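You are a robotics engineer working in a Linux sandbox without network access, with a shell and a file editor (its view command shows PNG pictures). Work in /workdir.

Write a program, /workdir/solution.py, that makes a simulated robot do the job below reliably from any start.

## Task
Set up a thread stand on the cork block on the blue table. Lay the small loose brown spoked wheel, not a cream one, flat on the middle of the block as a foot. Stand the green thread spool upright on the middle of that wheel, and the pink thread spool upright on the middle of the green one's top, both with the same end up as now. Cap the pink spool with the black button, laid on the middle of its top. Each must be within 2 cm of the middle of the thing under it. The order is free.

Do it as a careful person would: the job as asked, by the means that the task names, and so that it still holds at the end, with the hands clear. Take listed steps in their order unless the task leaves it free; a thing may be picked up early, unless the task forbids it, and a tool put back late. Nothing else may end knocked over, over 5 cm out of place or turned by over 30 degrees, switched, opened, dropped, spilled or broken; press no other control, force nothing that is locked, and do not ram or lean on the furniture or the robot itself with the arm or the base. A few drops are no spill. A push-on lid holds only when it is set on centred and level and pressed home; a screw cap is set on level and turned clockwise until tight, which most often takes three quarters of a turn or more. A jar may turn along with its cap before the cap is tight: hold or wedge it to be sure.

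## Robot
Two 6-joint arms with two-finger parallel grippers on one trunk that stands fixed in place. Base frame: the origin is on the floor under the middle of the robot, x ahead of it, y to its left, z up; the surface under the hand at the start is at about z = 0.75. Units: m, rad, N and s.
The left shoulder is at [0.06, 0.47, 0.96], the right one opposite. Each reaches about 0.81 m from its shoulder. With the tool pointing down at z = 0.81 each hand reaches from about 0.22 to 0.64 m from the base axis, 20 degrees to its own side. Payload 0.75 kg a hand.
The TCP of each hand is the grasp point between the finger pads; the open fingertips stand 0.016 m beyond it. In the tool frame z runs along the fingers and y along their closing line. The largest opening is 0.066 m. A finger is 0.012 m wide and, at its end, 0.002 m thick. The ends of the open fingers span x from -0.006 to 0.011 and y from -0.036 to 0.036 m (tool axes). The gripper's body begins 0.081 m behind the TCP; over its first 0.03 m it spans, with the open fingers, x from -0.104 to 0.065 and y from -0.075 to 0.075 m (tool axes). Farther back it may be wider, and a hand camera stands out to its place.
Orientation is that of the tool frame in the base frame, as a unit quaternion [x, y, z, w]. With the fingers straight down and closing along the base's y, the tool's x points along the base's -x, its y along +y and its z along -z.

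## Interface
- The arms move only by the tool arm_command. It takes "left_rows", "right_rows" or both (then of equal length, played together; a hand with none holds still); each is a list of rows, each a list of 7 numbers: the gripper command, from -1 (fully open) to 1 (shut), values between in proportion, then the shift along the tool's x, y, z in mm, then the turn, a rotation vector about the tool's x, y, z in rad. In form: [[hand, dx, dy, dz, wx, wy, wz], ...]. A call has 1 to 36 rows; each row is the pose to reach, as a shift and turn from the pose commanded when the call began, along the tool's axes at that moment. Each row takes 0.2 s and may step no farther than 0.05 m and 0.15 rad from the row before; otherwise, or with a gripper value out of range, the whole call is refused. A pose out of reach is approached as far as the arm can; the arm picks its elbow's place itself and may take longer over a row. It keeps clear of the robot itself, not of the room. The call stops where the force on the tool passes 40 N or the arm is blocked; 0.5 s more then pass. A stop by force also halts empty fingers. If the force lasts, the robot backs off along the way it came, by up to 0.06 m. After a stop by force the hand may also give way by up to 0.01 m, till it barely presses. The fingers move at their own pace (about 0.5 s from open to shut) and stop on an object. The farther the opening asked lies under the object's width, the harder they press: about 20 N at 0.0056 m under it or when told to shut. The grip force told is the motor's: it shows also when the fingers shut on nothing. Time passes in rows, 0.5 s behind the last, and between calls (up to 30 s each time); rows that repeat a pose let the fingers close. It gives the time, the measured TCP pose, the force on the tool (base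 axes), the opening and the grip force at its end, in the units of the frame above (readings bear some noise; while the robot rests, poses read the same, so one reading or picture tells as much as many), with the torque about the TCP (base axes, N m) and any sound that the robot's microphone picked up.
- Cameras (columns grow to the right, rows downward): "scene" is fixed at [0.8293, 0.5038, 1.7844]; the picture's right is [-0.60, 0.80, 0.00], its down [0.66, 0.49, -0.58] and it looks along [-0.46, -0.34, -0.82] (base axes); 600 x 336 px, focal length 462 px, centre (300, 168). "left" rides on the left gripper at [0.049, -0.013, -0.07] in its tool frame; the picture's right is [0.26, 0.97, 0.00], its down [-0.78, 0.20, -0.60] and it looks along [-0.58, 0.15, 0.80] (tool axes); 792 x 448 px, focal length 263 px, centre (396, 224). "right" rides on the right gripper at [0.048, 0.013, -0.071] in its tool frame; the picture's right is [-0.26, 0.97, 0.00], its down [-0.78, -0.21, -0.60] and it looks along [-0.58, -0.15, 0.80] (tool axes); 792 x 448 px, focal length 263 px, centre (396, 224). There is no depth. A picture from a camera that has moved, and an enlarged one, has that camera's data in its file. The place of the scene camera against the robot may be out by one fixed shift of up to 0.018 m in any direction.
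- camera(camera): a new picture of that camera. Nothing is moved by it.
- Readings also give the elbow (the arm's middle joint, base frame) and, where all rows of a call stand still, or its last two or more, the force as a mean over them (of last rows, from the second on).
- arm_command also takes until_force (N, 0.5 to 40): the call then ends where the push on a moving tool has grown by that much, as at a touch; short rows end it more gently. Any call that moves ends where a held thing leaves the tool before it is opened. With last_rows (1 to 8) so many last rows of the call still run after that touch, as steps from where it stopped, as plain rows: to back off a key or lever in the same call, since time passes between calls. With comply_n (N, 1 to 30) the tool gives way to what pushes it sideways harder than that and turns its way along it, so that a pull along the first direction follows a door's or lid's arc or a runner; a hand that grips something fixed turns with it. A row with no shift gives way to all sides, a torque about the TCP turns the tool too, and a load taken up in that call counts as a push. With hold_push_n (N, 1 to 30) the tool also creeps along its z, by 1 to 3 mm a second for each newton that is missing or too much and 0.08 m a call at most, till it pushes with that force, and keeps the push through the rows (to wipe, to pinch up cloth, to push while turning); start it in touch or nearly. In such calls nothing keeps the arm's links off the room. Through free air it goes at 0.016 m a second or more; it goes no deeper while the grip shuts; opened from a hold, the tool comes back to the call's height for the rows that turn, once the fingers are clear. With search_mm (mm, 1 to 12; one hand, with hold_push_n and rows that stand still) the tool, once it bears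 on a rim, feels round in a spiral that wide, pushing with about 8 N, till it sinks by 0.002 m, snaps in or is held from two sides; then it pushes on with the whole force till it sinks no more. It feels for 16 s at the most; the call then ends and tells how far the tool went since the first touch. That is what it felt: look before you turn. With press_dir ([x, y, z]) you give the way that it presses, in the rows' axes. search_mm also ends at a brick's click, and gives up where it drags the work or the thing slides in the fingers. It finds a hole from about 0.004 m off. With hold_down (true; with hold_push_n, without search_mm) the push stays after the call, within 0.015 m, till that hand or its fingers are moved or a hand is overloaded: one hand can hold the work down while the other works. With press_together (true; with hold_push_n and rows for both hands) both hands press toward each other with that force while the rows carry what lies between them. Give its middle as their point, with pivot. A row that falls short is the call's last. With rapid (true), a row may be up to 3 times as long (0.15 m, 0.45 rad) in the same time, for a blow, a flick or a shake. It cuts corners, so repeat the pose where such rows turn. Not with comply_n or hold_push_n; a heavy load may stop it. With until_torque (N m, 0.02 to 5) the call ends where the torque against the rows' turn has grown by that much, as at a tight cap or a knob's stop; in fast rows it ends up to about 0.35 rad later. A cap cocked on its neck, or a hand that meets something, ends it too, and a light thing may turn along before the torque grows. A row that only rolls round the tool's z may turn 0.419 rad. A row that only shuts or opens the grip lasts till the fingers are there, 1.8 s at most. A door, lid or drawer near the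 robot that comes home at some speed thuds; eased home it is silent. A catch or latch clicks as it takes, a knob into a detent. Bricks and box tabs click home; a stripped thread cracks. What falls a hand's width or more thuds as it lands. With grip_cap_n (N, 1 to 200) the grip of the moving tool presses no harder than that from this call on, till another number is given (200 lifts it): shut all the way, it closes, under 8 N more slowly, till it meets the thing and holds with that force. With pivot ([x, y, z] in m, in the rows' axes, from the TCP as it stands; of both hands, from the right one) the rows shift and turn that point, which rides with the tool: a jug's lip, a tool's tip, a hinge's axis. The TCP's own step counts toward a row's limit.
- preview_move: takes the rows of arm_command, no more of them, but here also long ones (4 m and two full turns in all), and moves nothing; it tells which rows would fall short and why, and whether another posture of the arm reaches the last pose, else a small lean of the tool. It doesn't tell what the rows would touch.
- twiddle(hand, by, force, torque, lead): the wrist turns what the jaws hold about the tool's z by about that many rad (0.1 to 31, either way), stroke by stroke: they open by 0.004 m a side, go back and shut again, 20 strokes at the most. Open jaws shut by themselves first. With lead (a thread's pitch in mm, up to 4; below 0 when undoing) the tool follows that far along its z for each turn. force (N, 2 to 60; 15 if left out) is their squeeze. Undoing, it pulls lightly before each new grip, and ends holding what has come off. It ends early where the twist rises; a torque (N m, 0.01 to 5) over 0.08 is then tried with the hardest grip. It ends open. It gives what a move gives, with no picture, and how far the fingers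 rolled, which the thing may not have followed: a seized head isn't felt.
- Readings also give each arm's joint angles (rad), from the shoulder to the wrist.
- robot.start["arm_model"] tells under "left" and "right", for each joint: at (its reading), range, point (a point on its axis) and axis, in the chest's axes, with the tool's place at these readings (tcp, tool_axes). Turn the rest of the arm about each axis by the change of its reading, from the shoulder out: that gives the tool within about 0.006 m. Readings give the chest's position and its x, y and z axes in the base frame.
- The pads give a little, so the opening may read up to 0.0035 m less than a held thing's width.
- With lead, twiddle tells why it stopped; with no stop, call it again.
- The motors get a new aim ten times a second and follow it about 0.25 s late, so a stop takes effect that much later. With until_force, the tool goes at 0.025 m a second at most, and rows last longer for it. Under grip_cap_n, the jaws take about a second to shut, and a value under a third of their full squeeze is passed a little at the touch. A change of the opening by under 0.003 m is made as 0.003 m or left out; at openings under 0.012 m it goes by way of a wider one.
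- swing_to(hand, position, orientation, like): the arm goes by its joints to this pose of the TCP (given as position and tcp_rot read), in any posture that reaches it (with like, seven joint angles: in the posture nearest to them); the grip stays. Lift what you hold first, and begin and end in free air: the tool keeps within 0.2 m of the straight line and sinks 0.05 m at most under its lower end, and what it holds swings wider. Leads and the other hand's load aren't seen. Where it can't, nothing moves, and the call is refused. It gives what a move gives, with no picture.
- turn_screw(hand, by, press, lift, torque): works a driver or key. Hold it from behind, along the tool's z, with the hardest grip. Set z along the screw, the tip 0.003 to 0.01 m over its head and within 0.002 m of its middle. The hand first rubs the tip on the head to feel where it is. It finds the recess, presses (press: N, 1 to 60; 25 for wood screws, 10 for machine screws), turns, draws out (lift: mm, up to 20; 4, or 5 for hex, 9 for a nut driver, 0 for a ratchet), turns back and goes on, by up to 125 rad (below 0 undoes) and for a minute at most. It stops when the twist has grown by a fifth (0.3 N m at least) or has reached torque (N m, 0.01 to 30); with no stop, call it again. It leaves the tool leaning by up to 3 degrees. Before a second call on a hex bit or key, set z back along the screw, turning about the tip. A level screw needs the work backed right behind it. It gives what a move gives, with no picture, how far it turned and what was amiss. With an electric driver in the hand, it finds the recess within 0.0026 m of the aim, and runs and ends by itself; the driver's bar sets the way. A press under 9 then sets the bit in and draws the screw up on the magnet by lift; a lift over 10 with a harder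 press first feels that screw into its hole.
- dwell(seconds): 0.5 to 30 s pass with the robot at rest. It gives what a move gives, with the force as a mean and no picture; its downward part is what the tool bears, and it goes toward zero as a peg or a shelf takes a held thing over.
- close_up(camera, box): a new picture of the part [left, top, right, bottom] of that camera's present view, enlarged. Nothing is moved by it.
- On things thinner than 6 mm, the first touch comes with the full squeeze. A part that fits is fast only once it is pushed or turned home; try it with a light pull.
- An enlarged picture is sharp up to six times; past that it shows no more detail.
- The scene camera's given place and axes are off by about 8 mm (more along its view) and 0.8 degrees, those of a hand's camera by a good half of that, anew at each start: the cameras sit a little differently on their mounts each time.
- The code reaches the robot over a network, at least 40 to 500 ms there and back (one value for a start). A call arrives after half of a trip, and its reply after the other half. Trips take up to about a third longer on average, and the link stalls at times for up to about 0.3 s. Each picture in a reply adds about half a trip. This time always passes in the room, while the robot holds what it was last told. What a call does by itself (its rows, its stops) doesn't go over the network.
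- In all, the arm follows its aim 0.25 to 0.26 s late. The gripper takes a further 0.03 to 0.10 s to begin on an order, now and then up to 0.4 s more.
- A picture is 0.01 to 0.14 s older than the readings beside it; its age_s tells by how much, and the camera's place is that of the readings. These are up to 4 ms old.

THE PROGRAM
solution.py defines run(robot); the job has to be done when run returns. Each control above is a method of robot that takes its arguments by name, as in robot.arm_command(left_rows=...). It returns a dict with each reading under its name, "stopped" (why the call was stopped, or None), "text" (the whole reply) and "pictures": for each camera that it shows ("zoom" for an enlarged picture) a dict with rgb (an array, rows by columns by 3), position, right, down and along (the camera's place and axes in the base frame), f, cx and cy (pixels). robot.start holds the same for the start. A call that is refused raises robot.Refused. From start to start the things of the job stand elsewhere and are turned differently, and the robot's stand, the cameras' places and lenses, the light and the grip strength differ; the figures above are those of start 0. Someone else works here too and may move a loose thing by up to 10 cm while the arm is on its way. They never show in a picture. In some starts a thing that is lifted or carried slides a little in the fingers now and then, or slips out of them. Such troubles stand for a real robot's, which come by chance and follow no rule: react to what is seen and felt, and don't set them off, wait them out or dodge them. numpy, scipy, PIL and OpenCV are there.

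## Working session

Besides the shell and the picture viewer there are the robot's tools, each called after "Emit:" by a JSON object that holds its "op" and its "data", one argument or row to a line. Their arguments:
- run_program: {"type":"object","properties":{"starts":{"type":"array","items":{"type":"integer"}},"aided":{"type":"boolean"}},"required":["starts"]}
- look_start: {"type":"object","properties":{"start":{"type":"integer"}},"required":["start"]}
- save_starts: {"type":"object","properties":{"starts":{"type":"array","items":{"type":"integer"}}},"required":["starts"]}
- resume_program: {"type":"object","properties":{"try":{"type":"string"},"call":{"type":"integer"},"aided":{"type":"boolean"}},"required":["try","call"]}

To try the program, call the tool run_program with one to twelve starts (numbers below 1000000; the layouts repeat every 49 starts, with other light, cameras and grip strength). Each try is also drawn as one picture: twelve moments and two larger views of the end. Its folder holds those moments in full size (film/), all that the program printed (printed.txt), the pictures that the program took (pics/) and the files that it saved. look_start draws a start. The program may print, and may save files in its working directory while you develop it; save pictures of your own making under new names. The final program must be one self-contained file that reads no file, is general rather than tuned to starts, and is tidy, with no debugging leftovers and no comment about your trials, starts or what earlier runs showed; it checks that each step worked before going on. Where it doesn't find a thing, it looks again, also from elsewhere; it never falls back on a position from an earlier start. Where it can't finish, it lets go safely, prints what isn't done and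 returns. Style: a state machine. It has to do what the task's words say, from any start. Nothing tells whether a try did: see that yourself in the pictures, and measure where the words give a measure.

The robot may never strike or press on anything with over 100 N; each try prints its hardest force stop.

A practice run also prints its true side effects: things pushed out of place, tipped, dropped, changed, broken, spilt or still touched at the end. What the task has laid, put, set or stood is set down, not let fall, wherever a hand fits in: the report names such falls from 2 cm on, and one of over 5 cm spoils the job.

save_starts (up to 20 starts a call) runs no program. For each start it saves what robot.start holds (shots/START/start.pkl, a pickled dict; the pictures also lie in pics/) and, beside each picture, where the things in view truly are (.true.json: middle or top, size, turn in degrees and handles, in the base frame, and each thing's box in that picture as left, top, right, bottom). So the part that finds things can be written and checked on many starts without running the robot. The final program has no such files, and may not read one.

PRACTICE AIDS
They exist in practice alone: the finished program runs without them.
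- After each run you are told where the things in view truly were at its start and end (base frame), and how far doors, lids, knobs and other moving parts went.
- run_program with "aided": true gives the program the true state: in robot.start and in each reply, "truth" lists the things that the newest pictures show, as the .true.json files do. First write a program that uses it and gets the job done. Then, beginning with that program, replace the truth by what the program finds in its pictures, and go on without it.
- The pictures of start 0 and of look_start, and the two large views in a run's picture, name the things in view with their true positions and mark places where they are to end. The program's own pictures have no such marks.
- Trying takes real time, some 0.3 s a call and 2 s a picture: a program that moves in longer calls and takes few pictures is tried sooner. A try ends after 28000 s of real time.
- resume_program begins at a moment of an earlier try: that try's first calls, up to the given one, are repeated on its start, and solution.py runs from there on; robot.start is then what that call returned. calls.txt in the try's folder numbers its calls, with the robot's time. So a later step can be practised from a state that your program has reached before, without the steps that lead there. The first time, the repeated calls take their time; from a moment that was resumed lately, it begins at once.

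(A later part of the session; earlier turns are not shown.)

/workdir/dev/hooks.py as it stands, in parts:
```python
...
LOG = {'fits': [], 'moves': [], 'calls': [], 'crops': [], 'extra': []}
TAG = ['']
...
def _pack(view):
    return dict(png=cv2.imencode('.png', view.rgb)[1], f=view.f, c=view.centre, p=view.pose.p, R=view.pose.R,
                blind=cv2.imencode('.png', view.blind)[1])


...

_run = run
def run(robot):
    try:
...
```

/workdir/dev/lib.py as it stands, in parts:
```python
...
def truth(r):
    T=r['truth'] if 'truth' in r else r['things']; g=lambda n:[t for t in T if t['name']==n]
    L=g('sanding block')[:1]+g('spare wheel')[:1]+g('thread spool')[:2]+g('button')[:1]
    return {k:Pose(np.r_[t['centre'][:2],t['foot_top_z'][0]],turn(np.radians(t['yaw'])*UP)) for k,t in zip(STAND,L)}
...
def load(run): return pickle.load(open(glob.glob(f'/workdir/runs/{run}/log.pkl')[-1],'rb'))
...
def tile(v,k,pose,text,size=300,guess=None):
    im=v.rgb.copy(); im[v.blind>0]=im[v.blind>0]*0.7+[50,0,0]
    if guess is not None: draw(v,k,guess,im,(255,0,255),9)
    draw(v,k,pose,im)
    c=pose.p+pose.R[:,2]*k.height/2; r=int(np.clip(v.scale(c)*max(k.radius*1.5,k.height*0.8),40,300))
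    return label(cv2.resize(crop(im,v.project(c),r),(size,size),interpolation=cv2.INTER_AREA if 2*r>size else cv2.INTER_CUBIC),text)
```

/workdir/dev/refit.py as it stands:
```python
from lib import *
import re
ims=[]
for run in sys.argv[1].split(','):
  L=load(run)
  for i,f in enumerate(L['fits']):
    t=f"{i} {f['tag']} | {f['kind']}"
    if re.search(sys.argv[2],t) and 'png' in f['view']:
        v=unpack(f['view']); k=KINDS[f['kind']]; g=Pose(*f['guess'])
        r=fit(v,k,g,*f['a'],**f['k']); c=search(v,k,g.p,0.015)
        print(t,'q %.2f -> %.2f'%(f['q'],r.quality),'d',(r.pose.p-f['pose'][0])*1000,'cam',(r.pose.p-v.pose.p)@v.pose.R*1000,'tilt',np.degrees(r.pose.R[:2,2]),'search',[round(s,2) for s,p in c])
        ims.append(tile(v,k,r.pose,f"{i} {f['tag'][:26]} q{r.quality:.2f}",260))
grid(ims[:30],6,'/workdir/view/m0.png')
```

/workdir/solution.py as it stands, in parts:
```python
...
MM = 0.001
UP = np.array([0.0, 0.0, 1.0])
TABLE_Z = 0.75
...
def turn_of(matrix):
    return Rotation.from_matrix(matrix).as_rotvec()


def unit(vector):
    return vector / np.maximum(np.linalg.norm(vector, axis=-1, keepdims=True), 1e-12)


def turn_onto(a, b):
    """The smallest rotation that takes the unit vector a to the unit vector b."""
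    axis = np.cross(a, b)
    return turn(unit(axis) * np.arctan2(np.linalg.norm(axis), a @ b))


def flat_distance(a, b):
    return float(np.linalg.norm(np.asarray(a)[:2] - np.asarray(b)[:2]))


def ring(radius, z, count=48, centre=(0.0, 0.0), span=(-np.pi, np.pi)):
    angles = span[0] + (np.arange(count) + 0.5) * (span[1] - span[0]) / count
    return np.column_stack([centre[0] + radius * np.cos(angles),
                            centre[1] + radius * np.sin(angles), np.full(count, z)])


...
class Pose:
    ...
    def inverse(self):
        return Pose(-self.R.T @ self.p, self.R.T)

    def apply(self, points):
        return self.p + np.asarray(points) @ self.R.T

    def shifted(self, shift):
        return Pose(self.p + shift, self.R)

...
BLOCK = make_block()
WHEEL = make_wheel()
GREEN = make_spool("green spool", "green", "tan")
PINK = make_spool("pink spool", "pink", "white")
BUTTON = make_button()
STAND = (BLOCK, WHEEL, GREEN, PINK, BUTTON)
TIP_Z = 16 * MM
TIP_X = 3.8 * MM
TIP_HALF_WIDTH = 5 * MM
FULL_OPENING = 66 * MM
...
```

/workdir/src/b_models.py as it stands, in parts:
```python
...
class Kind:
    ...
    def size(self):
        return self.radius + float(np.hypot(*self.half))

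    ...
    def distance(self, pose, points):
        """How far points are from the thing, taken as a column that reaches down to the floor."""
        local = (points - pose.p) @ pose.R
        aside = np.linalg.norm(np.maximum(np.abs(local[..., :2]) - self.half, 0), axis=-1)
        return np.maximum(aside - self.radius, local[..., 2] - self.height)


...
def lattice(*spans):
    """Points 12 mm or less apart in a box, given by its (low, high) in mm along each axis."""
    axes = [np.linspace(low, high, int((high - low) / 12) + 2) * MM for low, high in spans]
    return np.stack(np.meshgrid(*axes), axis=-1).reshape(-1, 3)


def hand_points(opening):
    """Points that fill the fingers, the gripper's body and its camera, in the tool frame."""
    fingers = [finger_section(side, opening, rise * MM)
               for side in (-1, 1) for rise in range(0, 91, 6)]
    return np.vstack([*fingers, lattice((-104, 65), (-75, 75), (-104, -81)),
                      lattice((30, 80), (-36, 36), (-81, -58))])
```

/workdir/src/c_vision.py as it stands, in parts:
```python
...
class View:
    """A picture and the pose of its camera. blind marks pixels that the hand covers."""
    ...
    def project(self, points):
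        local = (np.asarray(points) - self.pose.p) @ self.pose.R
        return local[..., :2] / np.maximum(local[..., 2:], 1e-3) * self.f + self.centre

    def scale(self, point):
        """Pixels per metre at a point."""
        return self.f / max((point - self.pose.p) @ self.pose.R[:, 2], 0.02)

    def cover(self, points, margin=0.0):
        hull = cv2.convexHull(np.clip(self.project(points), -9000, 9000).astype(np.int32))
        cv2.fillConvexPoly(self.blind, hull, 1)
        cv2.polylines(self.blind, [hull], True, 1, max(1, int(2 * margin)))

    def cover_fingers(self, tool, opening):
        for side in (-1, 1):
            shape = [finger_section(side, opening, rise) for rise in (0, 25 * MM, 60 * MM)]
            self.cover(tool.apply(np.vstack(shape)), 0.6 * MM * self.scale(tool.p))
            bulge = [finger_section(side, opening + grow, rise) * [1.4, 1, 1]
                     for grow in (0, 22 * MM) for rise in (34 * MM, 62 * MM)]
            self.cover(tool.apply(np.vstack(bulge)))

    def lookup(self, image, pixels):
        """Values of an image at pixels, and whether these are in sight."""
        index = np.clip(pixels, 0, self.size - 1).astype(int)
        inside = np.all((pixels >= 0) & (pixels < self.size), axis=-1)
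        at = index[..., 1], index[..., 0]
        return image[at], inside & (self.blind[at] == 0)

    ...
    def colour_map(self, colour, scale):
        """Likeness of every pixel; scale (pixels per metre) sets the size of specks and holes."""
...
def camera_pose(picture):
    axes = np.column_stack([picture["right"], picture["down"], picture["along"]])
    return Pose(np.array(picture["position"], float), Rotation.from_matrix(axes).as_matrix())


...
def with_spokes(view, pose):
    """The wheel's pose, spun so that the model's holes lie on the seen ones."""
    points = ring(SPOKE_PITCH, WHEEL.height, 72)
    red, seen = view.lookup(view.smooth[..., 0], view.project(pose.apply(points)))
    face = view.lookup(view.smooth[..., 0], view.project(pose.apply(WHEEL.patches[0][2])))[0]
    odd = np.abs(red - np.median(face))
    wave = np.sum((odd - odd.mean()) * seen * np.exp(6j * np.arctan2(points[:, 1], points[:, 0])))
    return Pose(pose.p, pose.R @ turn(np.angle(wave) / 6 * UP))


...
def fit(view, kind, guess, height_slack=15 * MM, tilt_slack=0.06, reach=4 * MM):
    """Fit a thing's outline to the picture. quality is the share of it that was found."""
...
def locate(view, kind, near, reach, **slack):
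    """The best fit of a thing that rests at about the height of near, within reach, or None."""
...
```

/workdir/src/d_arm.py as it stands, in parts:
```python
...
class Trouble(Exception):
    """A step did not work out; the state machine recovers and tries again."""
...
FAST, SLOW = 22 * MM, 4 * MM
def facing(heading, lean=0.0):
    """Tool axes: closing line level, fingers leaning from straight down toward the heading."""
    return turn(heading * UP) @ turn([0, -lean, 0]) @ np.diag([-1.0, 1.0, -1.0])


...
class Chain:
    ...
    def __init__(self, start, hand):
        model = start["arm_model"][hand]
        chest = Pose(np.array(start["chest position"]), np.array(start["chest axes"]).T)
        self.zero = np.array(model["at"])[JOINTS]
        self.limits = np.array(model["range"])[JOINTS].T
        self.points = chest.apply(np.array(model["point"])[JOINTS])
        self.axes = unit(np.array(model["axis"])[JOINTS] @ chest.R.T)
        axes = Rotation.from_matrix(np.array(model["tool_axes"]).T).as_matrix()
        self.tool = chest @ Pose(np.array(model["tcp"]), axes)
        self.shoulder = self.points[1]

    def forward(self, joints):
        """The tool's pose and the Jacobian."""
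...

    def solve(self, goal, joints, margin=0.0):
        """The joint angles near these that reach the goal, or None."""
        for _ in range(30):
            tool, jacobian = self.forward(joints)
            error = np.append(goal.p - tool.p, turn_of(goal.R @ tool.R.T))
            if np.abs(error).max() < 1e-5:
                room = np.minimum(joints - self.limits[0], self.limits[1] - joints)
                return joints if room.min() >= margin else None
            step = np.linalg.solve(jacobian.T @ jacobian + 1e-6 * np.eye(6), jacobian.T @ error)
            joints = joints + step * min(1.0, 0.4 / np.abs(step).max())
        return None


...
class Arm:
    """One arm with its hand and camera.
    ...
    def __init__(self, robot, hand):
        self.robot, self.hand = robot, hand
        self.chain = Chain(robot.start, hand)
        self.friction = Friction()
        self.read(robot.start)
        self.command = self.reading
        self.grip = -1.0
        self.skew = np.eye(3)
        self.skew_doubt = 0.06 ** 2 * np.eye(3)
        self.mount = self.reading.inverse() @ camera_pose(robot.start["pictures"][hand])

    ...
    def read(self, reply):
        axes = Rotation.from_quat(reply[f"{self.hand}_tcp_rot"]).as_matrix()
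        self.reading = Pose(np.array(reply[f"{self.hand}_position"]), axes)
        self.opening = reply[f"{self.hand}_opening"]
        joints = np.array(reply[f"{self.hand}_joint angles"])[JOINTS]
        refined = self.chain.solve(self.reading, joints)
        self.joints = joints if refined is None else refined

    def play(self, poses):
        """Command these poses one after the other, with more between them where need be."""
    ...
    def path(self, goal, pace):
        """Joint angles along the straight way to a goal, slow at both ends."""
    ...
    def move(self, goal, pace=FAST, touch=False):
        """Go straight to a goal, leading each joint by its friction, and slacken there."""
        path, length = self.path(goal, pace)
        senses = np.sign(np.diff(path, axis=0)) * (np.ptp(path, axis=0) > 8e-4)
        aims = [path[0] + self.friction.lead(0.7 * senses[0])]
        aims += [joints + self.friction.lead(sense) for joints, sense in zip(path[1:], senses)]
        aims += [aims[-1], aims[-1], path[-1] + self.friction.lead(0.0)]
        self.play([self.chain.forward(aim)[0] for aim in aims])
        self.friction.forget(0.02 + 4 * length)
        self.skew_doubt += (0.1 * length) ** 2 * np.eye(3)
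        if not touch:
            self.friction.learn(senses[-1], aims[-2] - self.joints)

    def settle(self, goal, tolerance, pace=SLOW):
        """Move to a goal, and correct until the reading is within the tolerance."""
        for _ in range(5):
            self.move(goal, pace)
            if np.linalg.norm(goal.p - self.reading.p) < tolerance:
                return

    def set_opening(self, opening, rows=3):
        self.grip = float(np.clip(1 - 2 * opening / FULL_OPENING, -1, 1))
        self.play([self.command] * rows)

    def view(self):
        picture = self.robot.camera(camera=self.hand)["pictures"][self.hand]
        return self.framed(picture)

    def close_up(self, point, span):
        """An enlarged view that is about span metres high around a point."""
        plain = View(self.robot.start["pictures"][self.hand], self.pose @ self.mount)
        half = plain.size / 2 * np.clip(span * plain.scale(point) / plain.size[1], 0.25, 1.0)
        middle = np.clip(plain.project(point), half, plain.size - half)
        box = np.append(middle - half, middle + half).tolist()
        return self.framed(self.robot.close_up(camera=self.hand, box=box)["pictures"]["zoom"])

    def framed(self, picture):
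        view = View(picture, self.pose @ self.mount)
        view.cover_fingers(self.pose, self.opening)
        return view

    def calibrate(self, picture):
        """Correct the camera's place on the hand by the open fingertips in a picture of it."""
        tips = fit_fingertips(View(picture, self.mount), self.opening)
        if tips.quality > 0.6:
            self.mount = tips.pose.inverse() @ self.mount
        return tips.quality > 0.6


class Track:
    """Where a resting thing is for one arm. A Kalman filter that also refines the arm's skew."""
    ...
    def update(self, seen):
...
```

```bash
cd /workdir && sed -i 's/turn(np.angle(wave) \/ 6 \* UP)/turn(np.angle(-wave) \/ 6 * UP)/' src/c_vision.py && cd dev && python refit.py 007_start0 'brown wheel$' | cut -c1-150
cd /workdir && python - <<'EOF'
s=open('/workdir/src/d_arm.py').read()
old=s[s.index('    def view(self):'):s.index('    def calibrate(')]
new='''    def view(self):
        return self.framed(self.robot.camera(camera=self.hand)["pictures"][self.hand])

    def close_up(self, point, span):
        """An enlarged view that is about span metres high around a point."""
        plain = View(self.robot.start["pictures"][self.hand], self.pose @ self.mount)
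        half = plain.size / 2 * np.clip(span * plain.scale(point) / plain.size[1], 0.25, 1.0)
        middle = np.clip(plain.project(point), half, plain.size - half)
        box = np.append(middle - half, middle + half).tolist()
        return self.framed(self.robot.close_up(camera=self.hand, box=box)["pictures"]["zoom"])

    def framed(self, picture):
        view = View(picture, self.pose @ self.mount)
        view.cover_fingers(self.pose, self.opening)
        return view

'''
s=s.replace(old,new)
s=s.replace('''    def settle(self, goal, tolerance, pace=SLOW):
        """Move to a goal, and correct until the reading is within the tolerance."""
        for _ in range(5):
            self.move(goal, pace)
            if np.linalg.norm(goal.p - self.reading.p) < tolerance:
                return

''','''    def feel_down(self, depth):
        """Lower the hand in small steps until it sinks no more. True if that came within depth."""
        start, misses = self.pose, 0
        while misses < 2 and start.p[2] - self.pose.p[2] < depth:
            before = self.pose.p[2]
            self.move(start.shifted((before - start.p[2] - 3.5 * MM) * UP), SLOW, touch=True)
            misses = misses + 1 if before - self.pose.p[2] < 1.2 * MM else 0
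        return misses == 2

    def rise_to(self, height):
        """Lift the fingertips straight up to at least this height."""
        lack = height - self.pose.apply(TIP_Z * UP)[2]
        if lack > 5 * MM:
            self.move(self.pose.shifted(lack * UP))

    def park(self):
        if not self.parked:
            self.move(Pose(np.array([0.3, self.chain.shoulder[1], 1.02]), facing(0.0)))
            self.parked = True

    def bearing(self, point):
        return float(np.arctan2(*(point - self.chain.shoulder)[1::-1]))

    def stretch(self, tool):
        """How far the wrist is from the shoulder with the tool at this pose."""
        wrist = tool.apply(self.chain.wrist)
        return float(np.linalg.norm(wrist - self.chain.shoulder))

    def reaches(self, tool):
        """Whether the arm takes this pose with its joints clear of their ends and its wrist bent."""
        joints = self.chain.solve(tool, self.chain.seed(tool), 0.06)
        return joints is not None and joints[4] > 0.25 and abs(joints[3]) < 1.3

''')
s=s.replace('''        self.shoulder = self.points[1]
''','''        self.shoulder = self.points[1]
        self.wrist = self.tool.inverse().apply(self.points[4])
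''')
s=s.replace('''    def solve(self, goal, joints, margin=0.0):''','''    def seed(self, goal):
        """Joint angles of the usual elbow-up posture, turned to face the goal."""
        def azimuth(vector):
            return np.arctan2(vector[1], vector[0])
        joints = np.array([0.0, 0.6, 1.0, 0.0, 1.3, 0.0])
        swing = azimuth(goal.apply(self.wrist) - self.shoulder)
        joints[0] = swing * np.sign(self.axes[0, 2])
        spin = (azimuth(-goal.R[:, 0]) - swing + np.pi) % (2 * np.pi) - np.pi
        joints[5] = spin * np.sign(self.axes[5, 2])
        return joints

    def solve(self, goal, joints, margin=0.0):''')
s=s.replace("        self.grip = -1.0\n","        self.grip = -1.0\n        self.parked = False\n")
s=s.replace("        path, length = self.path(goal, pace)\n        senses","        path, length = self.path(goal, pace)\n        self.parked = False\n        senses")
s=s.replace('''    def set_opening(self, opening, rows=3):
        self.grip = float(np.clip(1 - 2 * opening / FULL_OPENING, -1, 1))
        self.play([self.command] * rows)
''','''    def set_opening(self, opening):
        self.grip = float(np.clip(1 - 2 * opening / FULL_OPENING, -1, 1))
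        self.play([self.command] * 4)
''')
open('/workdir/src/d_arm.py','w').write(s)
EOF
cat > src/e_plan.py <<'EOF'


# ----------------------------------------------------------------------------- planning

LEANS = np.radians([0, 8, 15, 21, 27, 33, 38, -10, -20])
SWIVELS = np.radians(np.arange(-120, 121, 15))
HOVER = 0.11


def jaw_for(kind):
    return 2 * kind.radius + 14 * MM


def grip_pose(kind, place, axes):
    """The tool's pose for gripping a thing that rests at a place.

    A spool is taken by its thread, above its middle. For a thin thing the lowest corner
    of the fingertips goes down to the surface, just short of the thing's middle.
    """
    if not kind.thin:
        return Pose(place + 29 * MM * UP - axes @ [2.5 * MM, 0, TIP_Z - 5 * MM], axes)
    lean = np.arcsin(-axes[2, 0])
    side = np.clip(lean / 0.05, -1, 1)
    corner = axes @ [TIP_X + side * TIP_HALF_WIDTH, 0, TIP_Z]
    short = side * np.interp(abs(lean), [0.0, 0.25, 0.52], [5 * MM, 4 * MM, 1.5 * MM])
    return Pose(place + short * unit(axes[:, 0] * [1, 1, 0]) - corner, axes)


def backed_off(tool, distance):
    return tool.shifted(-distance * tool.R[:, 2])


def hovering(tool, height):
    """The tool, drawn back along the fingers until their tips are at a height."""
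    return backed_off(tool, (tool.apply(TIP_Z * UP)[2] - height) / tool.R[2, 2])


@dataclass(frozen=True, eq=False)
class Stance:
    """The tool's axes for taking or setting down a thing, and how awkward they are."""
    cost: float
    axes: np.ndarray


def clutter(view, kind, place, axes):
    """The share of the fingers' way to a thing that the view shows as anything but bare table."""
    reach = (kind.radius / MM + 4, kind.radius / MM + 13)
    spots = np.array([[x, side * y, 0] for x in (-7, 0, 7) for side in (-1, 1)
                      for y in np.linspace(*reach, 4)]) * MM
    level = np.array([unit(axes[:, 0] * [1, 1, 0]), axes[:, 1], UP])
    blue, seen = view.lookup(view.colour_map("blue", 1.0), view.project(place + spots @ level))
    return float(np.mean((1 - blue) * seen))


def best_stance(arm, kind, place, lean, obstacles, ceiling, view=None):
    """The least awkward stance at this lean that is in reach and clear of the obstacles, or None.

    obstacles are (kind, pose, how well that pose is known).
    """
    hand = hand_points(jaw_for(kind))
    hand = np.vstack([hand - back * UP for back in (0, 30 * MM, 70 * MM)])
    near = [(other, pose, doubt) for other, pose, doubt in obstacles
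            if other.top(pose)[2] > place[2] + 2 * MM and other.distance(pose, place) < 0.2]
    options = []
    for swivel in SWIVELS:
        axes = facing(arm.bearing(place) + swivel, lean)
        tool = grip_pose(kind, place, axes)
        stretch = arm.stretch(tool)
        if stretch > 0.592:
            continue
        points = tool.apply(hand)
        room = min([other.distance(pose, points).min() - doubt for other, pose, doubt in near],
                   default=1.0)
        if room < 0:
            continue
        cost = (0.5 * swivel ** 2 + (max(0.0, stretch - 0.53) / 0.035) ** 2
                + (max(0.0, 12 * MM - room) / (5 * MM)) ** 2)
        if view is not None:
            cost += 20 * clutter(view, kind, place, axes)
        options.append((cost, tool))
    for cost, tool in sorted(options, key=lambda option: option[0]):
        if arm.reaches(tool) and arm.reaches(hovering(tool, ceiling)):
            return Stance(cost, tool.R)
    return None


@dataclass(frozen=True, eq=False)
class Job:
    """One thing's move: onto the stand, or to a spot on the table if that is given."""
    cost: float
    kind: Kind
    arm: Arm
    take: np.ndarray
    leave: np.ndarray
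    spot: np.ndarray = None
EOF
cat > src/f_task.py <<'EOF'


# ----------------------------------------------------------------------------- the job

class State(Enum):
    PREPARE = auto()
    FIND = auto()
    INSPECT = auto()
    CHOOSE = auto()
    APPROACH = auto()
    GRIP = auto()
    CARRY = auto()
    SET_DOWN = auto()
    RELEASE = auto()
    RECOVER = auto()
    FINISH = auto()
    ENDED = auto()


WORK_MIDDLE = np.array([0.44, 0.05, TABLE_Z])
WORK_REACH = (0.28, 0.55)
LOOKOUTS = [(x, y) for x in (0.25, 0.38, 0.5) for y in (0.22, -0.2)]
MOST_TROUBLES = 14
OFF_CENTRE = {WHEEL: 11 * MM, GREEN: 8 * MM, PINK: 8 * MM, BUTTON: 8 * MM}


class Builder:
    """The state machine. Each state is a method that returns the next state."""

    def __init__(self, robot):
        self.robot = robot
        self.arms = [Arm(robot, "left"), Arm(robot, "right")]
        self.arm = self.arms[0]
        self.places = {}       # where each thing is thought to be
        self.seen_by = {}      # the arm whose camera saw it there
        self.last_seen = {}    # where a lost thing was
        self.level = 1         # how many things of STAND are thought to be in place
        self.inspector = None  # the arm that has checked the stand since it last changed
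        self.job = None
        self.track = None
        self.held = None       # the held thing's pose in the tool frame
        self.table = None      # the scene camera's view, for free spots
        self.troubles = 0

    def run(self):
        state = State.PREPARE
        while state is not State.ENDED:
            try:
                state = getattr(self, state.name.lower())()
            except (Trouble, self.robot.Refused) as trouble:
                print(f"{state.name}: {trouble}")
                self.troubles += 1
                if state is State.FINISH:
                    break
                state = State.RECOVER if self.troubles < MOST_TROUBLES else State.FINISH
        missing = [kind.name for kind in STAND[self.level:]]
        if missing or not self.inspector:
            print("Not done. Not known to be in place:", ", ".join(missing or ["the stand's top"]))
        else:
            print("The thread stand is built.")

    # ---- what is known

    def note(self, kind, pose, arm=None):
        self.places[kind], self.seen_by[kind] = pose, arm

    def lose(self, kind):
        if kind in self.places:
            self.last_seen[kind] = self.places.pop(kind).p

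    @property
    def support(self):
        return STAND[self.level - 1]

    @property
    def ceiling(self):
        """A height for the fingertips at which the hand clears everything."""
        tops = [kind.top(pose)[2] + 35 * MM for kind, pose in self.places.items()]
        return max([TABLE_Z + HOVER, *tops])

    def obstacles(self, arm, places, but):
        return [(DECK, DECK_POSE, 8 * MM)] + [
            (kind, pose, (3 if self.seen_by[kind] is arm else 6) * MM)
            for kind, pose in places.items() if kind is not but]

    def with_stand(self, level):
        """The places of all things once the stand has grown to this level."""
        places = dict(self.places)
        for below, kind in zip(STAND[self.level - 1:], STAND[self.level:level]):
            places[kind] = Pose(below.top(places[below]))
        return places

    def plan(self, kind, places, spot=None, arms=None, view=None):
        """The best job that moves a thing onto the one before it, or to a spot; or None."""
        below = STAND[STAND.index(kind) - 1]
        target = below.top(places[below]) if spot is None else spot
        jobs = []
        for arm in arms or self.arms:
            obstacles = self.obstacles(arm, places, kind)
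            for lean in LEANS:
                take = best_stance(arm, kind, places[kind].p, lean, obstacles, self.ceiling, view)
                leave = take and best_stance(arm, kind, target, lean, obstacles, target[2] + HOVER)
                if leave:
                    cost = take.cost + leave.cost + ((lean - 0.15) / (0.2 if kind.thin else 0.3)) ** 2
                    cost += 0.5 * (arm is not self.arm)
                    jobs.append(Job(cost, kind, arm, take.axes, leave.axes, spot))
        return min(jobs, key=lambda job: job.cost, default=None)

    def plan_aside(self, kind):
        """A job that moves a thing to a free spot from which it can go onto the stand."""
        future = self.with_stand(STAND.index(kind))
        bare = self.table.colour_map("blue", 1.0)
        spots = []
        for spot in lattice((280, 480), (-200, 350), (0, 0))[::14] + TABLE_Z * UP:
            around = spot + np.vstack([ring(r * MM, 0, 12) for r in (10, 25, 40)])
            blue, seen = self.table.lookup(bare, self.table.project(around))
            room = min(other.distance(pose, spot) for other, pose in future.items())
            if np.mean(blue * seen) > 0.93 and room > 50 * MM:
                spots.append((flat_distance(spot, self.places[kind].p) - 3 * min(room, 0.11), spot))
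        for _, spot in sorted(spots, key=lambda entry: entry[0])[:24:2]:
            job = self.plan(kind, self.places, spot)
            if job and self.plan(kind, {**future, kind: Pose(spot)}):
                return job
        return None

    # ---- moving and looking

    def use(self, arm):
        """Work with this arm from now on; the other one goes out of the way."""
        for other in self.arms:
            if other is not arm and not other.parked:
                other.rise_to(self.ceiling)
                other.park()
        self.arm = arm

    def travel(self, goal):
        self.arm.rise_to(self.ceiling)
        self.arm.move(goal)

    def masked(self, view):
        if self.held is not None:
            pose = self.arm.pose @ self.held
            view.cover(pose.apply(self.job.kind.hull), 1 * MM * view.scale(pose.p))
        return view

    def near_view(self, kind, pose):
        if kind is BLOCK:
            return self.masked(self.arm.view())
        return self.masked(self.arm.close_up(kind.middle(pose), 75 * MM))

    def spot_thing(self, view, kind, near, reach):
        """Find a thing in a hand's view and measure it in an enlarged one."""
        seen = locate(view, kind, near, reach)
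        if seen and kind is not BLOCK:
            seen = fit(self.near_view(kind, seen.pose), kind, seen.pose, reach=2 * MM)
        return seen if seen and seen.quality > 0.55 else None

    def follow(self, kind, **slack):
        """Look at the tracked thing again. It has to be about where it was."""
        guess = self.track.pose
        view = self.near_view(kind, guess)
        seen = fit(view, kind, guess, **slack)
        if seen.quality < 0.7:
            again = locate(view, kind, guess.p, 10 * MM, **slack)
            seen = again if again and again.quality > seen.quality else seen
        if seen.quality < 0.45 or np.linalg.norm(seen.pose.p - guess.p) > 14 * MM:
            raise Trouble(f"the {kind.name} is no longer where it was")
        self.track.update(seen)
        self.note(kind, self.track.pose, self.arm)

    def holding(self):
        width = 2 * self.job.kind.radius
        return self.arm.grip > 0.9 and width - 8 * MM < self.arm.opening < width + 3 * MM

    def check_hold(self):
        """Make sure that the thing is still in the fingers, and see how it sits there."""
        arm, kind = self.arm, self.job.kind
        if not self.holding():
            raise Trouble(f"the {kind.name} is not in the fingers")
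        guess = arm.pose @ self.held
        view = arm.close_up(kind.middle(guess), 75 * MM)
        slack = dict(height_slack=5 * MM, tilt_slack=0.02 if kind.thin else 0.15)
        seen = fit(view, kind, guess, **slack)
        if seen.quality < 0.7:
            seen = max(seen, fit(view, kind, guess, reach=9 * MM, **slack), key=lambda f: f.quality)
        if seen.quality > 0.6:
            self.held = arm.pose.inverse() @ seen.pose

    def over(self, point, gap):
        """The tool's pose that holds the thing upright, a gap above a point."""
        axes = turn_onto((self.job.leave @ self.held.R)[:, 2], UP) @ self.job.leave
        return Pose(point + gap * UP - axes @ self.held.p, axes)

    def scene_view(self):
        """The scene camera's picture, put together from nine enlarged ones."""
        plain = self.robot.start["pictures"]["scene"]
        height, width = np.array(plain["rgb"].shape[:2]) / 3
        rows = [[self.robot.close_up(camera="scene", box=[i * width, j * height,
                                                          (i + 1) * width, (j + 1) * height])
                 ["pictures"]["zoom"] for i in range(3)] for j in range(3)]
        rgb = np.vstack([np.hstack([tile["rgb"] for tile in row]) for row in rows])
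        return View({**rows[0][0], "rgb": rgb}, camera_pose(plain))

    def take_stock(self, view, arm=None):
        """Note the missing things that a view shows on the table or on the block."""
        for kind in STAND:
            seen = kind not in self.places and locate(view, kind, WORK_MIDDLE, WORK_REACH)
            if seen is None and kind is not BLOCK and BLOCK in self.places:
                seen = locate(view, kind, BLOCK.top(self.places[BLOCK]), 70 * MM)
            if seen:
                self.note(kind, Pose(seen.pose.p, turn_onto(seen.pose.R[:, 2], UP) @ seen.pose.R), arm)

    # ---- the states

    def prepare(self):
        self.table = self.scene_view()
        self.take_stock(self.table)
        for arm in self.arms:
            arm.calibrate(self.robot.start["pictures"][arm.hand])
            arm.rise_to(1.0)
            arm.park()
        return State.CHOOSE

    def find(self):
        """Look for a missing thing from one lookout after another, then with the scene camera."""
        kind = next(kind for kind in STAND if kind not in self.places)
        near = self.last_seen.get(kind, WORK_MIDDLE)
        for x, y in sorted(LOOKOUTS, key=lambda point: flat_distance(point, near)):
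            self.use(self.arms[y < 0])
            self.travel(Pose(np.array([x, y, 0.98]), facing(0.0)))
            self.take_stock(self.arm.view(), self.arm)
            if kind in self.places:
                return State.CHOOSE
        self.arm.park()
        self.take_stock(self.scene_view())
        if kind not in self.places:
            raise Trouble(f"the {kind.name} is nowhere to be seen")
        return State.CHOOSE

    def choose(self):
        """Pick the next job. A thing that the grown stand would shut in is moved away first."""
        if any(kind not in self.places for kind in STAND[:self.level + 1]):
            return State.FIND
        if self.level == len(STAND):
            return State.FINISH if self.inspector else State.INSPECT
        kind = STAND[self.level]
        job = self.plan(kind, self.places) or self.plan_aside(kind)
        if job is None and self.level > 2:
            job = self.plan_aside(self.support)
        if job is None:
            raise Trouble(f"neither hand can take the {kind.name}")
        if kind is PINK and BUTTON in self.places and not self.plan(BUTTON, self.with_stand(4)):
            job = self.plan_aside(BUTTON) or job
        self.job = job
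        self.use(job.arm)
        if job.spot is None and self.inspector is not job.arm:
            return State.INSPECT
        return State.APPROACH

    def inspect(self):
        """Look at the stand from above: how much of it is in place, and just where."""
        arm, block = self.arm, self.places[BLOCK]
        top = BLOCK.top(block)
        height = max(top[2] + 0.12, self.ceiling)
        for lean in (0.3, 0.42, 0.54, 0.66):
            axes = facing(arm.bearing(top), lean)
            goal = hovering(Pose(top + 8 * MM * axes[:, 0], axes), height)
            if arm.reaches(goal):
                break
        arm.grip = -1.0
        self.travel(goal)
        view = arm.view()
        seen = locate(view, BLOCK, block.p, 0.13)
        if seen is None:
            self.lose(BLOCK)
            raise Trouble("the cork block is not where it was")
        if flat_distance(seen.pose.p, block.p) > 30 * MM:
            self.note(BLOCK, Pose(seen.pose.p), arm)
            return State.INSPECT
        Track(arm, seen.pose).update(seen)
        view.pose = arm.pose @ arm.mount
        shift = fit(view, BLOCK, locate(view, BLOCK, seen.pose.p, 14 * MM).pose).pose
        self.note(BLOCK, Pose(shift.p, turn_onto(shift.R[:, 2], UP) @ shift.R), arm)
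        for kind in STAND[1:self.level]:
            self.note(kind, self.places[kind].shifted(shift.p - block.p), arm)
        while self.level > 1:
            kind, below = self.support, STAND[self.level - 2]
            base = below.top(self.places[below])
            seen = self.spot_thing(view, kind, base, 24 * MM)
            if seen and abs(seen.pose.p[2] - base[2]) < 10 * MM:
                self.note(kind, Pose(np.append(seen.pose.p[:2], base[2])), arm)
                off = flat_distance(seen.pose.p, base)
                print(f"The {kind.name} is {off / MM:.1f} mm off the middle of the {below.name}.")
                self.level -= off > OFF_CENTRE[kind] or seen.pose.tilt > 0.15
                break
            self.lose(kind)
            self.level -= 1
        self.inspector = arm
        return State.CHOOSE

    def approach(self):
        """Hover over the thing, find it anew, and settle on the stance for it."""
        arm, job, kind = self.arm, self.job, self.job.kind
        expected = self.places[kind].p
        arm.grip = -1.0
        self.travel(hovering(grip_pose(kind, expected, job.take), self.ceiling))
        view = arm.view()
        seen = self.spot_thing(view, kind, expected, 0.14)
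        if seen is None:
            self.lose(kind)
            raise Trouble(f"the {kind.name} is not where it was")
        if flat_distance(seen.pose.p, expected) > 35 * MM:
            self.note(kind, Pose(np.append(seen.pose.p[:2], expected[2])), arm)
            return State.CHOOSE
        self.track = Track(arm, seen.pose)
        self.track.update(seen)
        self.note(kind, self.track.pose, arm)
        view.pose = arm.pose @ arm.mount
        for other in STAND[self.level:]:
            pose = self.places.get(other)
            if other is not kind and pose and flat_distance(pose.p, expected) < 0.12:
                seen = locate(view, other, pose.p, 35 * MM)
                if seen:
                    self.note(other, Pose(np.append(seen.pose.p[:2], pose.p[2])), arm)
        view.cover(self.track.pose.apply(kind.hull))
        self.job = self.plan(kind, self.places, job.spot, [arm], view)
        if self.job is None:
            self.job = job
            raise Trouble(f"the {kind.name} is hard to get at")
        if np.linalg.norm(turn_of(self.job.take @ job.take.T)) > 0.05:
            arm.move(hovering(grip_pose(kind, self.track.pose.p, self.job.take), self.ceiling))
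            self.follow(kind)
        return State.GRIP

    def grip(self):
        """Come down along the fingers, looking on the way, then close and lift."""
        arm, kind = self.arm, self.job.kind

        def wanted():
            return grip_pose(kind, self.track.pose.p, self.job.take)

        arm.set_opening(jaw_for(kind))
        for back, pace in ((55, 12), (12 if kind.thin else 28, 8)):
            arm.move(backed_off(wanted(), back * MM), pace * MM)
            self.follow(kind, height_slack=8 * MM)
        for _ in range(4):
            arm.move(backed_off(wanted(), 3 * MM * kind.thin), SLOW)
            if kind.thin:
                self.follow(kind, height_slack=8 * MM)
                arm.move(wanted().shifted(-1.5 * MM * UP), SLOW, touch=True)
            self.follow(kind, height_slack=8 * MM)
            error = arm.pose.p - wanted().p
            if np.linalg.norm(error[:2]) < 2.5 * MM and error[2] < (0.6 if kind.thin else 3) * MM:
                break
        self.held = arm.pose.inverse() @ self.track.pose
        self.origin = self.track.pose.p
        self.level = min(self.level, STAND.index(kind))
        arm.set_opening(0.0)
        self.check_hold()
        arm.move(arm.pose.shifted(25 * MM * UP), 8 * MM)
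        self.check_hold()
        return State.CARRY

    def carry(self):
        arm, job = self.arm, self.job
        target = self.support.top(self.places[self.support]) if job.spot is None else job.spot
        tops = [kind.top(pose)[2] for kind, pose in self.places.items() if kind is not job.kind]
        height = max(target[2] + 10 * MM, *tops) + 25 * MM
        arm.move(arm.pose.shifted(max(height - (arm.pose @ self.held).p[2], 2 * MM) * UP))
        arm.move(self.over(target, height - target[2]))
        self.check_hold()
        return State.SET_DOWN

    def set_down(self):
        """Lower the thing onto its support by sight, or onto the table by touch."""
        arm, kind, support = self.arm, self.job.kind, self.support
        if self.job.spot is not None:
            arm.move(self.over(self.job.spot, 15 * MM), 8 * MM)
            if not arm.feel_down(40 * MM):
                raise Trouble("the table is not under the hand")
            return State.RELEASE
        self.track = Track(arm, self.places[support])
        self.track.doubt[:3, :3] = (4 * MM) ** 2 * np.eye(3)

        def top():
            return support.top(self.track.pose)

        slack = dict(height_slack=4 * MM, tilt_slack=0.03)
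        arm.move(self.over(top() - 15 * MM * unit(self.job.leave[:, 0] * [1, 1, 0]), 25 * MM), 8 * MM)
        self.follow(support, **slack)
        for gap in (10 * MM, 4 * MM):
            arm.move(self.over(top(), gap), SLOW)
            self.check_hold()
            self.follow(support, **slack)
        rest = 0.5 * MM if kind.thin else -0.3 * MM
        for _ in range(3):
            arm.move(self.over(top(), rest), SLOW, touch=True)
            if (arm.pose @ self.held).p[2] - top()[2] < rest + 1.2 * MM:
                break
        return State.RELEASE

    def release(self):
        arm, kind = self.arm, self.job.kind
        self.note(kind, Pose((arm.pose @ self.held).p), arm)
        self.held, self.inspector = None, None
        self.level += self.job.spot is None
        arm.set_opening(2 * kind.radius + 24 * MM)
        arm.move(backed_off(arm.pose, 45 * MM), 10 * MM)
        return State.INSPECT if self.job.spot is None else State.CHOOSE

    def recover(self):
        """Put back what is still in the hand; then draw back and see how things stand."""
        arm = self.arm
        if self.held is not None:
            if self.holding() and self.job.spot is not self.origin:
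                self.job = replace(self.job, leave=self.job.take, spot=self.origin)
                return State.CARRY
            self.lose(self.job.kind)
            self.held, self.inspector = None, None
        arm.set_opening(max(arm.opening, 45 * MM))
        arm.rise_to(self.ceiling)
        return State.CHOOSE

    def finish(self):
        self.arm.rise_to(self.ceiling)
        self.arm.park()
        return State.ENDED


def run(robot):
    Builder(robot).run()
EOF
python - <<'EOF'
s=open('/workdir/dev/hooks.py').read()
s=s.replace("_run = run\n",'''def _wrap(name):
    f = getattr(Builder, name)
    def g(self):
        TAG[0] = name + ' ' + (self.job.kind.name.split()[0] if self.job else '')
        out = f(self)
        LOG['extra'].append((self.robot.last['clock'], TAG[0], out.name, self.level, self.arm.hand,
                             {k.name: p.p for k, p in self.places.items()}, self.held and (self.held.p, self.held.R), turn_of(self.arm.skew),
                             self.job and (self.job.cost, self.job.take, self.job.leave, self.job.spot)))
        return out
    setattr(Builder, name, g)
for _s in State:
    if _s is not State.ENDED: _wrap(_s.name.lower())
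_scene = Builder.scene_view
def _scene_saved(self):
    v = _scene(self)
    LOG.setdefault('scenes', []).append(_pack(v))
    return v
Builder.scene_view = _scene_saved


_run = run
''')
open('/workdir/dev/hooks.py','w').write(s)
EOF
cat > build.sh <<'EOF'
#!/bin/bash
cd /workdir
if [ "$1" = final ]; then cat src/*.py > solution.py; else cat src/*.py dev/hooks.py $1 > solution.py; fi
python -c "import solution" && wc -l solution.py
EOF
chmod +x build.sh; ./build.sh
cd dev; cat > t4.py <<'EOF'
from lib import *
class R:
    def __init__(s,st): s.start=st
for s in range(40):
    st=pickle.load(open(f'../shots/{s}/start.pkl','rb')); T=truth(json.load(open(f'../shots/{s}/pics/000_scene.true.json')))
    b=Builder(R(st))
    for k,p in T.items(): b.note(k,p)
    t=time.time(); out=[]
    for i,k in enumerate(STAND[1:],1):
        j=b.plan(k,b.with_stand(i))
        if j is None: out.append('%-26s'%'NONE'); continue
        sw=lambda R,p:np.degrees((np.arctan2(-R[1,0],-R[0,0])-j.arm.bearing(p)+np.pi)%(2*np.pi)-np.pi)
        out.append('%s c%4.1f l%3.0f sw%4.0f %4.0f   '%(j.arm.hand[0],j.cost,np.degrees(np.arcsin(-j.take[2,0])),sw(j.take,T[k].p),sw(j.leave,T[BLOCK].p)))
    print('%2d'%s,*out,'%.1f'%(time.time()-t))
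EOF
python t4.py
```

```text
0 hover brown wheel | brown wheel q 1.00 -> 1.00 d [-0.1   0.23  1.39] cam [ -4.42 -97.42 181.45] tilt [1.03 0.4 ] search [0.72, 0.19]
1 hover brown wheel | brown wheel q 1.00 -> 1.00 d [ 0.02 -0.03 -0.01] cam [ -4.65 -97.88 182.9 ] tilt [2.99 2.05] search [0.69, 0.29]
2 look brown wheel 60 | brown wheel q 1.00 -> 0.59 d [ 0.08 -0.07 -0.16] cam [  4.68 -53.54 148.11] tilt [-0.15  0.04] search [0.7, 0.18, 0.18]
3 look brown wheel 15 | brown wheel q 1.00 -> 1.00 d [ 0.03 -0.02  0.  ] cam [  4.62 -31.63 109.96] tilt [-0.7  -0.15] search [0.7, 0.25, 0.15]
4 look brown wheel 4 | brown wheel q 1.00 -> 1.00 d [ 0.03 -0.01  0.03] cam [  4.02 -24.06 102.93] tilt [-0.77 -0.28] search [0.76, 0.21, 0.19]
5 down brown wheel | brown wheel q 1.00 -> 1.00 d [ 0.05 -0.04 -0.02] cam [  3.58 -21.54  99.72] tilt [-0.56 -0.09] search [0.75, 0.31, 0.19]
6 grip brown wheel | brown wheel q 1.00 -> 1.00 d [ 0.06 -0.05 -0.03] cam [  3.92 -21.38  99.52] tilt [-0.46 -0.29] search [0.68, 0.17, 0.16]
7 lift brown wheel | brown wheel q 0.95 -> 0.99 d [-0.13  0.09  0.4 ] cam [  3.91 -21.32  99.33] tilt [ 0.02 -0.7 ] search [0.66, 0.28, 0.13]
8 carry brown wheel | brown wheel q 0.60 -> 0.80 d [0.19 0.07 0.85] cam [  3.9  -21.35  99.55] tilt [0.36 0.35] search [0.29, 0.24, 0.18]
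10 over brown wheel 12 | brown wheel q 0.36 -> 0.56 d [0.28 0.07 0.8 ] cam [  3.92 -21.37  99.6 ] tilt [ 3.88 -2.44] search [0.22, 0.17, 0.13]
12 over brown wheel 4 | brown wheel q 0.54 -> 0.84 d [ 0.18 -0.03  0.23] cam [  3.91 -21.43  99.75] tilt [ 3.92 -2.63] search [0.63, 0.23, 0.17]
14 set brown wheel | brown wheel q 0.93 -> 0.86 d [-0.01 -0.02  0.04] cam [  3.91 -21.37  99.72] tilt [ 3.96 -0.63] search [0.65, 0.34, 0.24]
15 set brown wheel | brown wheel q 0.92 -> 0.92 d [ 0.06 -0.03 -0.12] cam [  3.92 -23.23 101.73] tilt [-0.08  1.97] search [0.75, 0.31, 0.17]
17 retreat brown wheel | brown wheel q 0.07 -> 0.90 d [-2.78 -2.5  -1.75] cam [  1.21 -42.59 153.86] tilt [0.37 1.85] search [0.69, 0.14, 0.13]
28 carry green spool | brown wheel q 0.07 -> 0.13 d [ 1.6  -1.3   0.46] cam [  6.48 -82.3  135.64] tilt [ 4.38 -0.72] search [0.75, 0.25, 0.14]
30 over green spool 12 | brown wheel q 0.87 -> 0.88 d [ 0.26 -0.12 -0.84] cam [  5.7  -48.39 126.43] tilt [-0.    0.19] search [0.3, 0.13]
32 over green spool 4 | brown wheel q 0.68 -> 0.87 d [ 0.4  -0.2  -1.43] cam [  5.42 -43.37 120.49] tilt [-0.07  0.16] search [0.17]
1410 solution.py
 0 l c 0.9 l 15 sw -60    0    l c 0.0 l  8 sw   0    0    l c 0.0 l  8 sw   0    0    l c 1.2 l 15 sw   0    0    1.6
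 1 l c 0.0 l  8 sw -15    0    l c 0.0 l  8 sw   0    0    l c 0.0 l  8 sw   0    0    l c 1.4 l 21 sw   0    0    2.0
 2 l c 1.4 l 15 sw   0    0    l c 0.3 l  8 sw -30    0    l c 1.7 l 27 sw   0    0    l c 2.9 l 21 sw   0    0    1.6
 3 r c 1.4 l 15 sw   0    0    r c 1.0 l 21 sw   0    0    r c 1.3 l 21 sw  30    0    r c 1.9 l 21 sw   0    0    1.3
 4 l c 1.6 l 21 sw -30    0    l c 0.8 l 21 sw -15    0    l c 1.0 l 21 sw   0    0    l c 3.1 l 27 sw   0    0    1.3
 5 r c 3.6 l 21 sw   0    0    l c 2.8 l 33 sw   0    0    r c 2.2 l 27 sw -15    0    r c 3.9 l 27 sw   0    0    1.5
 6 r c 1.8 l 15 sw  75    0    r c 0.8 l 15 sw   0    0    r c 1.0 l 15 sw   0    0    r c 1.4 l 15 sw   0    0    2.1
 7 l c 1.2 l 15 sw -75    0    l c 0.0 l  8 sw -15    0    l c 0.0 l  8 sw   0    0    l c 0.8 l 15 sw   0    0    2.0
 8 l c 3.3 l 27 sw  30    0    l c 1.8 l 27 sw -30    0    l c 2.1 l 27 sw   0    0    r c 6.5 l 33 sw   0    0    1.0
 9 l c 2.0 l  8 sw-105    0    l c 0.1 l  8 sw -15    0    l c 2.1 l -0 sw  60    0    r c 0.5 l  8 sw   0    0    1.8
10 l c 4.4 l 15 sw -15    0    l c 0.1 l  8 sw   0    0    l c 0.1 l 15 sw   0    0    l c 3.7 l 27 sw   0    0    2.1
11 l c 0.0 l  8 sw   0    0    l c 1.1 l 15 sw -75    0    l c 0.0 l  8 sw   0    0    l c 0.3 l 15 sw   0    0    1.2
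12 l c 0.1 l  8 sw -30    0    l c 0.3 l  8 sw -45    0    l c 1.7 l  8 sw-105    0    l c 9.6 l-20 sw -30    0    1.0
13 l c 4.4 l 15 sw -45    0    l c 0.7 l 21 sw   0    0    l c 0.9 l 21 sw   0    0    r c 8.1 l 33 sw   0    0    1.1
14 r c 1.8 l  8 sw   0    0    l c 1.3 l 21 sw -15    0    r c 1.1 l 15 sw   0    0    r c 1.4 l 15 sw   0    0    1.1
15 r c 0.8 l  8 sw   0    0    l c 4.3 l 33 sw -45    0    r c 0.6 l 15 sw   0    0    r c 0.8 l 15 sw   0    0    1.7
16 r c 2.5 l 21 sw  30    0    l c 1.5 l 27 sw -15    0    r c 1.8 l 27 sw   0    0    r c 2.9 l 21 sw   0    0    1.8
17 r c 2.2 l 15 sw  90    0    r c 2.4 l 27 sw   0    0    r c 0.9 l 15 sw  15    0    r c 1.2 l 15 sw   0    0    1.2
18 l c 2.5 l 15 sw  60    0    l c 0.0 l  8 sw   0    0    l c 0.2 l 15 sw   0    0    l c 6.0 l 33 sw   0    0    2.0
19 l c 3.5 l 21 sw -15    0    l c 2.1 l 27 sw -15    0    r c 2.8 l 33 sw -15    0    r c 4.7 l 27 sw -30    0    1.6
20 r c 1.5 l  8 sw  75    0    l c 1.5 l 27 sw -15    0    r c 0.6 l 15 sw   0    0    r c 0.8 l 15 sw   0    0    2.6
21 r c 0.6 l  8 sw  30    0    r c 1.6 l 15 sw  75    0    r c 0.5 l  8 sw   0    0    r c 0.5 l  8 sw   0    0    2.3
22 l c 0.3 l  8 sw -30    0    l c 0.0 l  8 sw   0    0    l c 0.0 l  8 sw   0    0    l c 0.8 l 15 sw   0    0    1.9
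23 l c 6.8 l 33 sw -60    0    l c 3.8 l 33 sw -15    0    r c 2.8 l 33 sw  15    0    r c 5.2 l 27 sw -15    0    1.2
24 l c 1.4 l  8 sw -90    0    l c 0.0 l  8 sw   0    0    l c 0.0 l  8 sw   0    0    l c 1.3 l 15 sw   0    0    1.6
25 l c 2.7 l 21 sw -15    0    l c 1.5 l 27 sw   0    0    r c 2.4 l 27 sw  30    0    r c 4.0 l 27 sw -15    0    0.9
26 r c 0.5 l  8 sw   0    0    r c 1.1 l 21 sw   0    0    r c 0.5 l  8 sw   0    0    r c 0.6 l  8 sw -30    0    1.4
27 l c 1.5 l 15 sw -90    0    l c 1.2 l -0 sw   0    0    l c 0.0 l  8 sw -15    0    l c 0.1 l  8 sw   0    0    1.1
28 r c 1.8 l  8 sw  90    0    r c 0.6 l 15 sw   0    0    r c 0.5 l  8 sw   0    0    r c 5.6 l 27 sw  75    0    1.3
29 l c 0.1 l  8 sw -30    0    l c 0.0 l  8 sw   0    0    l c 0.0 l  8 sw   0    0    l c 0.4 l 15 sw   0    0    1.4
30 l c 1.5 l 21 sw   0    0    l c 0.0 l  8 sw   0    0    l c 1.4 l 27 sw   0    0    r c 9.3 l 38 sw  30    0    1.0
31 r c 2.0 l 15 sw  90    0    r c 0.7 l 15 sw   0    0    r c 0.5 l  8 sw   0    0    r c 0.5 l  8 sw   0    0    1.0
32 l c 0.7 l  8 sw -60    0    l c 0.1 l 15 sw   0    0    l c 0.1 l 15 sw   0    0    l c 2.3 l 21 sw   0    0    1.4
33 r c 4.3 l 27 sw -30    0    l c 0.0 l  8 sw   0    0    r c 2.9 l 33 sw -15    0    r c 5.0 l 27 sw -30    0    1.2
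34 r c 3.2 l  8 sw 120    0    r c 0.6 l 15 sw   0    0    r c 0.5 l  8 sw   0    0    r c 0.6 l  8 sw   0    0    1.3
35 l c 0.0 l  8 sw -15    0    l c 0.0 l  8 sw   0    0    l c 1.5 l 27 sw   0    0    l c 1.7 l 21 sw   0    0    1.1
36 l c 0.9 l 15 sw -60    0    l c 0.0 l  8 sw   0    0    l c 0.4 l 15 sw -30    0    l c 3.2 l 21 sw   0    0    1.1
37 r c 2.7 l 21 sw  75    0    l c 2.5 l 33 sw -30    0    r c 1.4 l 21 sw   0    0    r c 2.2 l 21 sw   0    0    1.0
38 l c 1.2 l 15 sw -75    0    l c 0.1 l 15 sw   0    0    l c 1.7 l 27 sw   0    0    r c 4.2 l 27 sw -30    0    1.1
39 l c 0.0 l  8 sw -15    0    l c 0.0 l  8 sw   0    0    l c 1.0 l 15 sw -75    0    r c 6.6 l 33 sw -30    0    1.2
```

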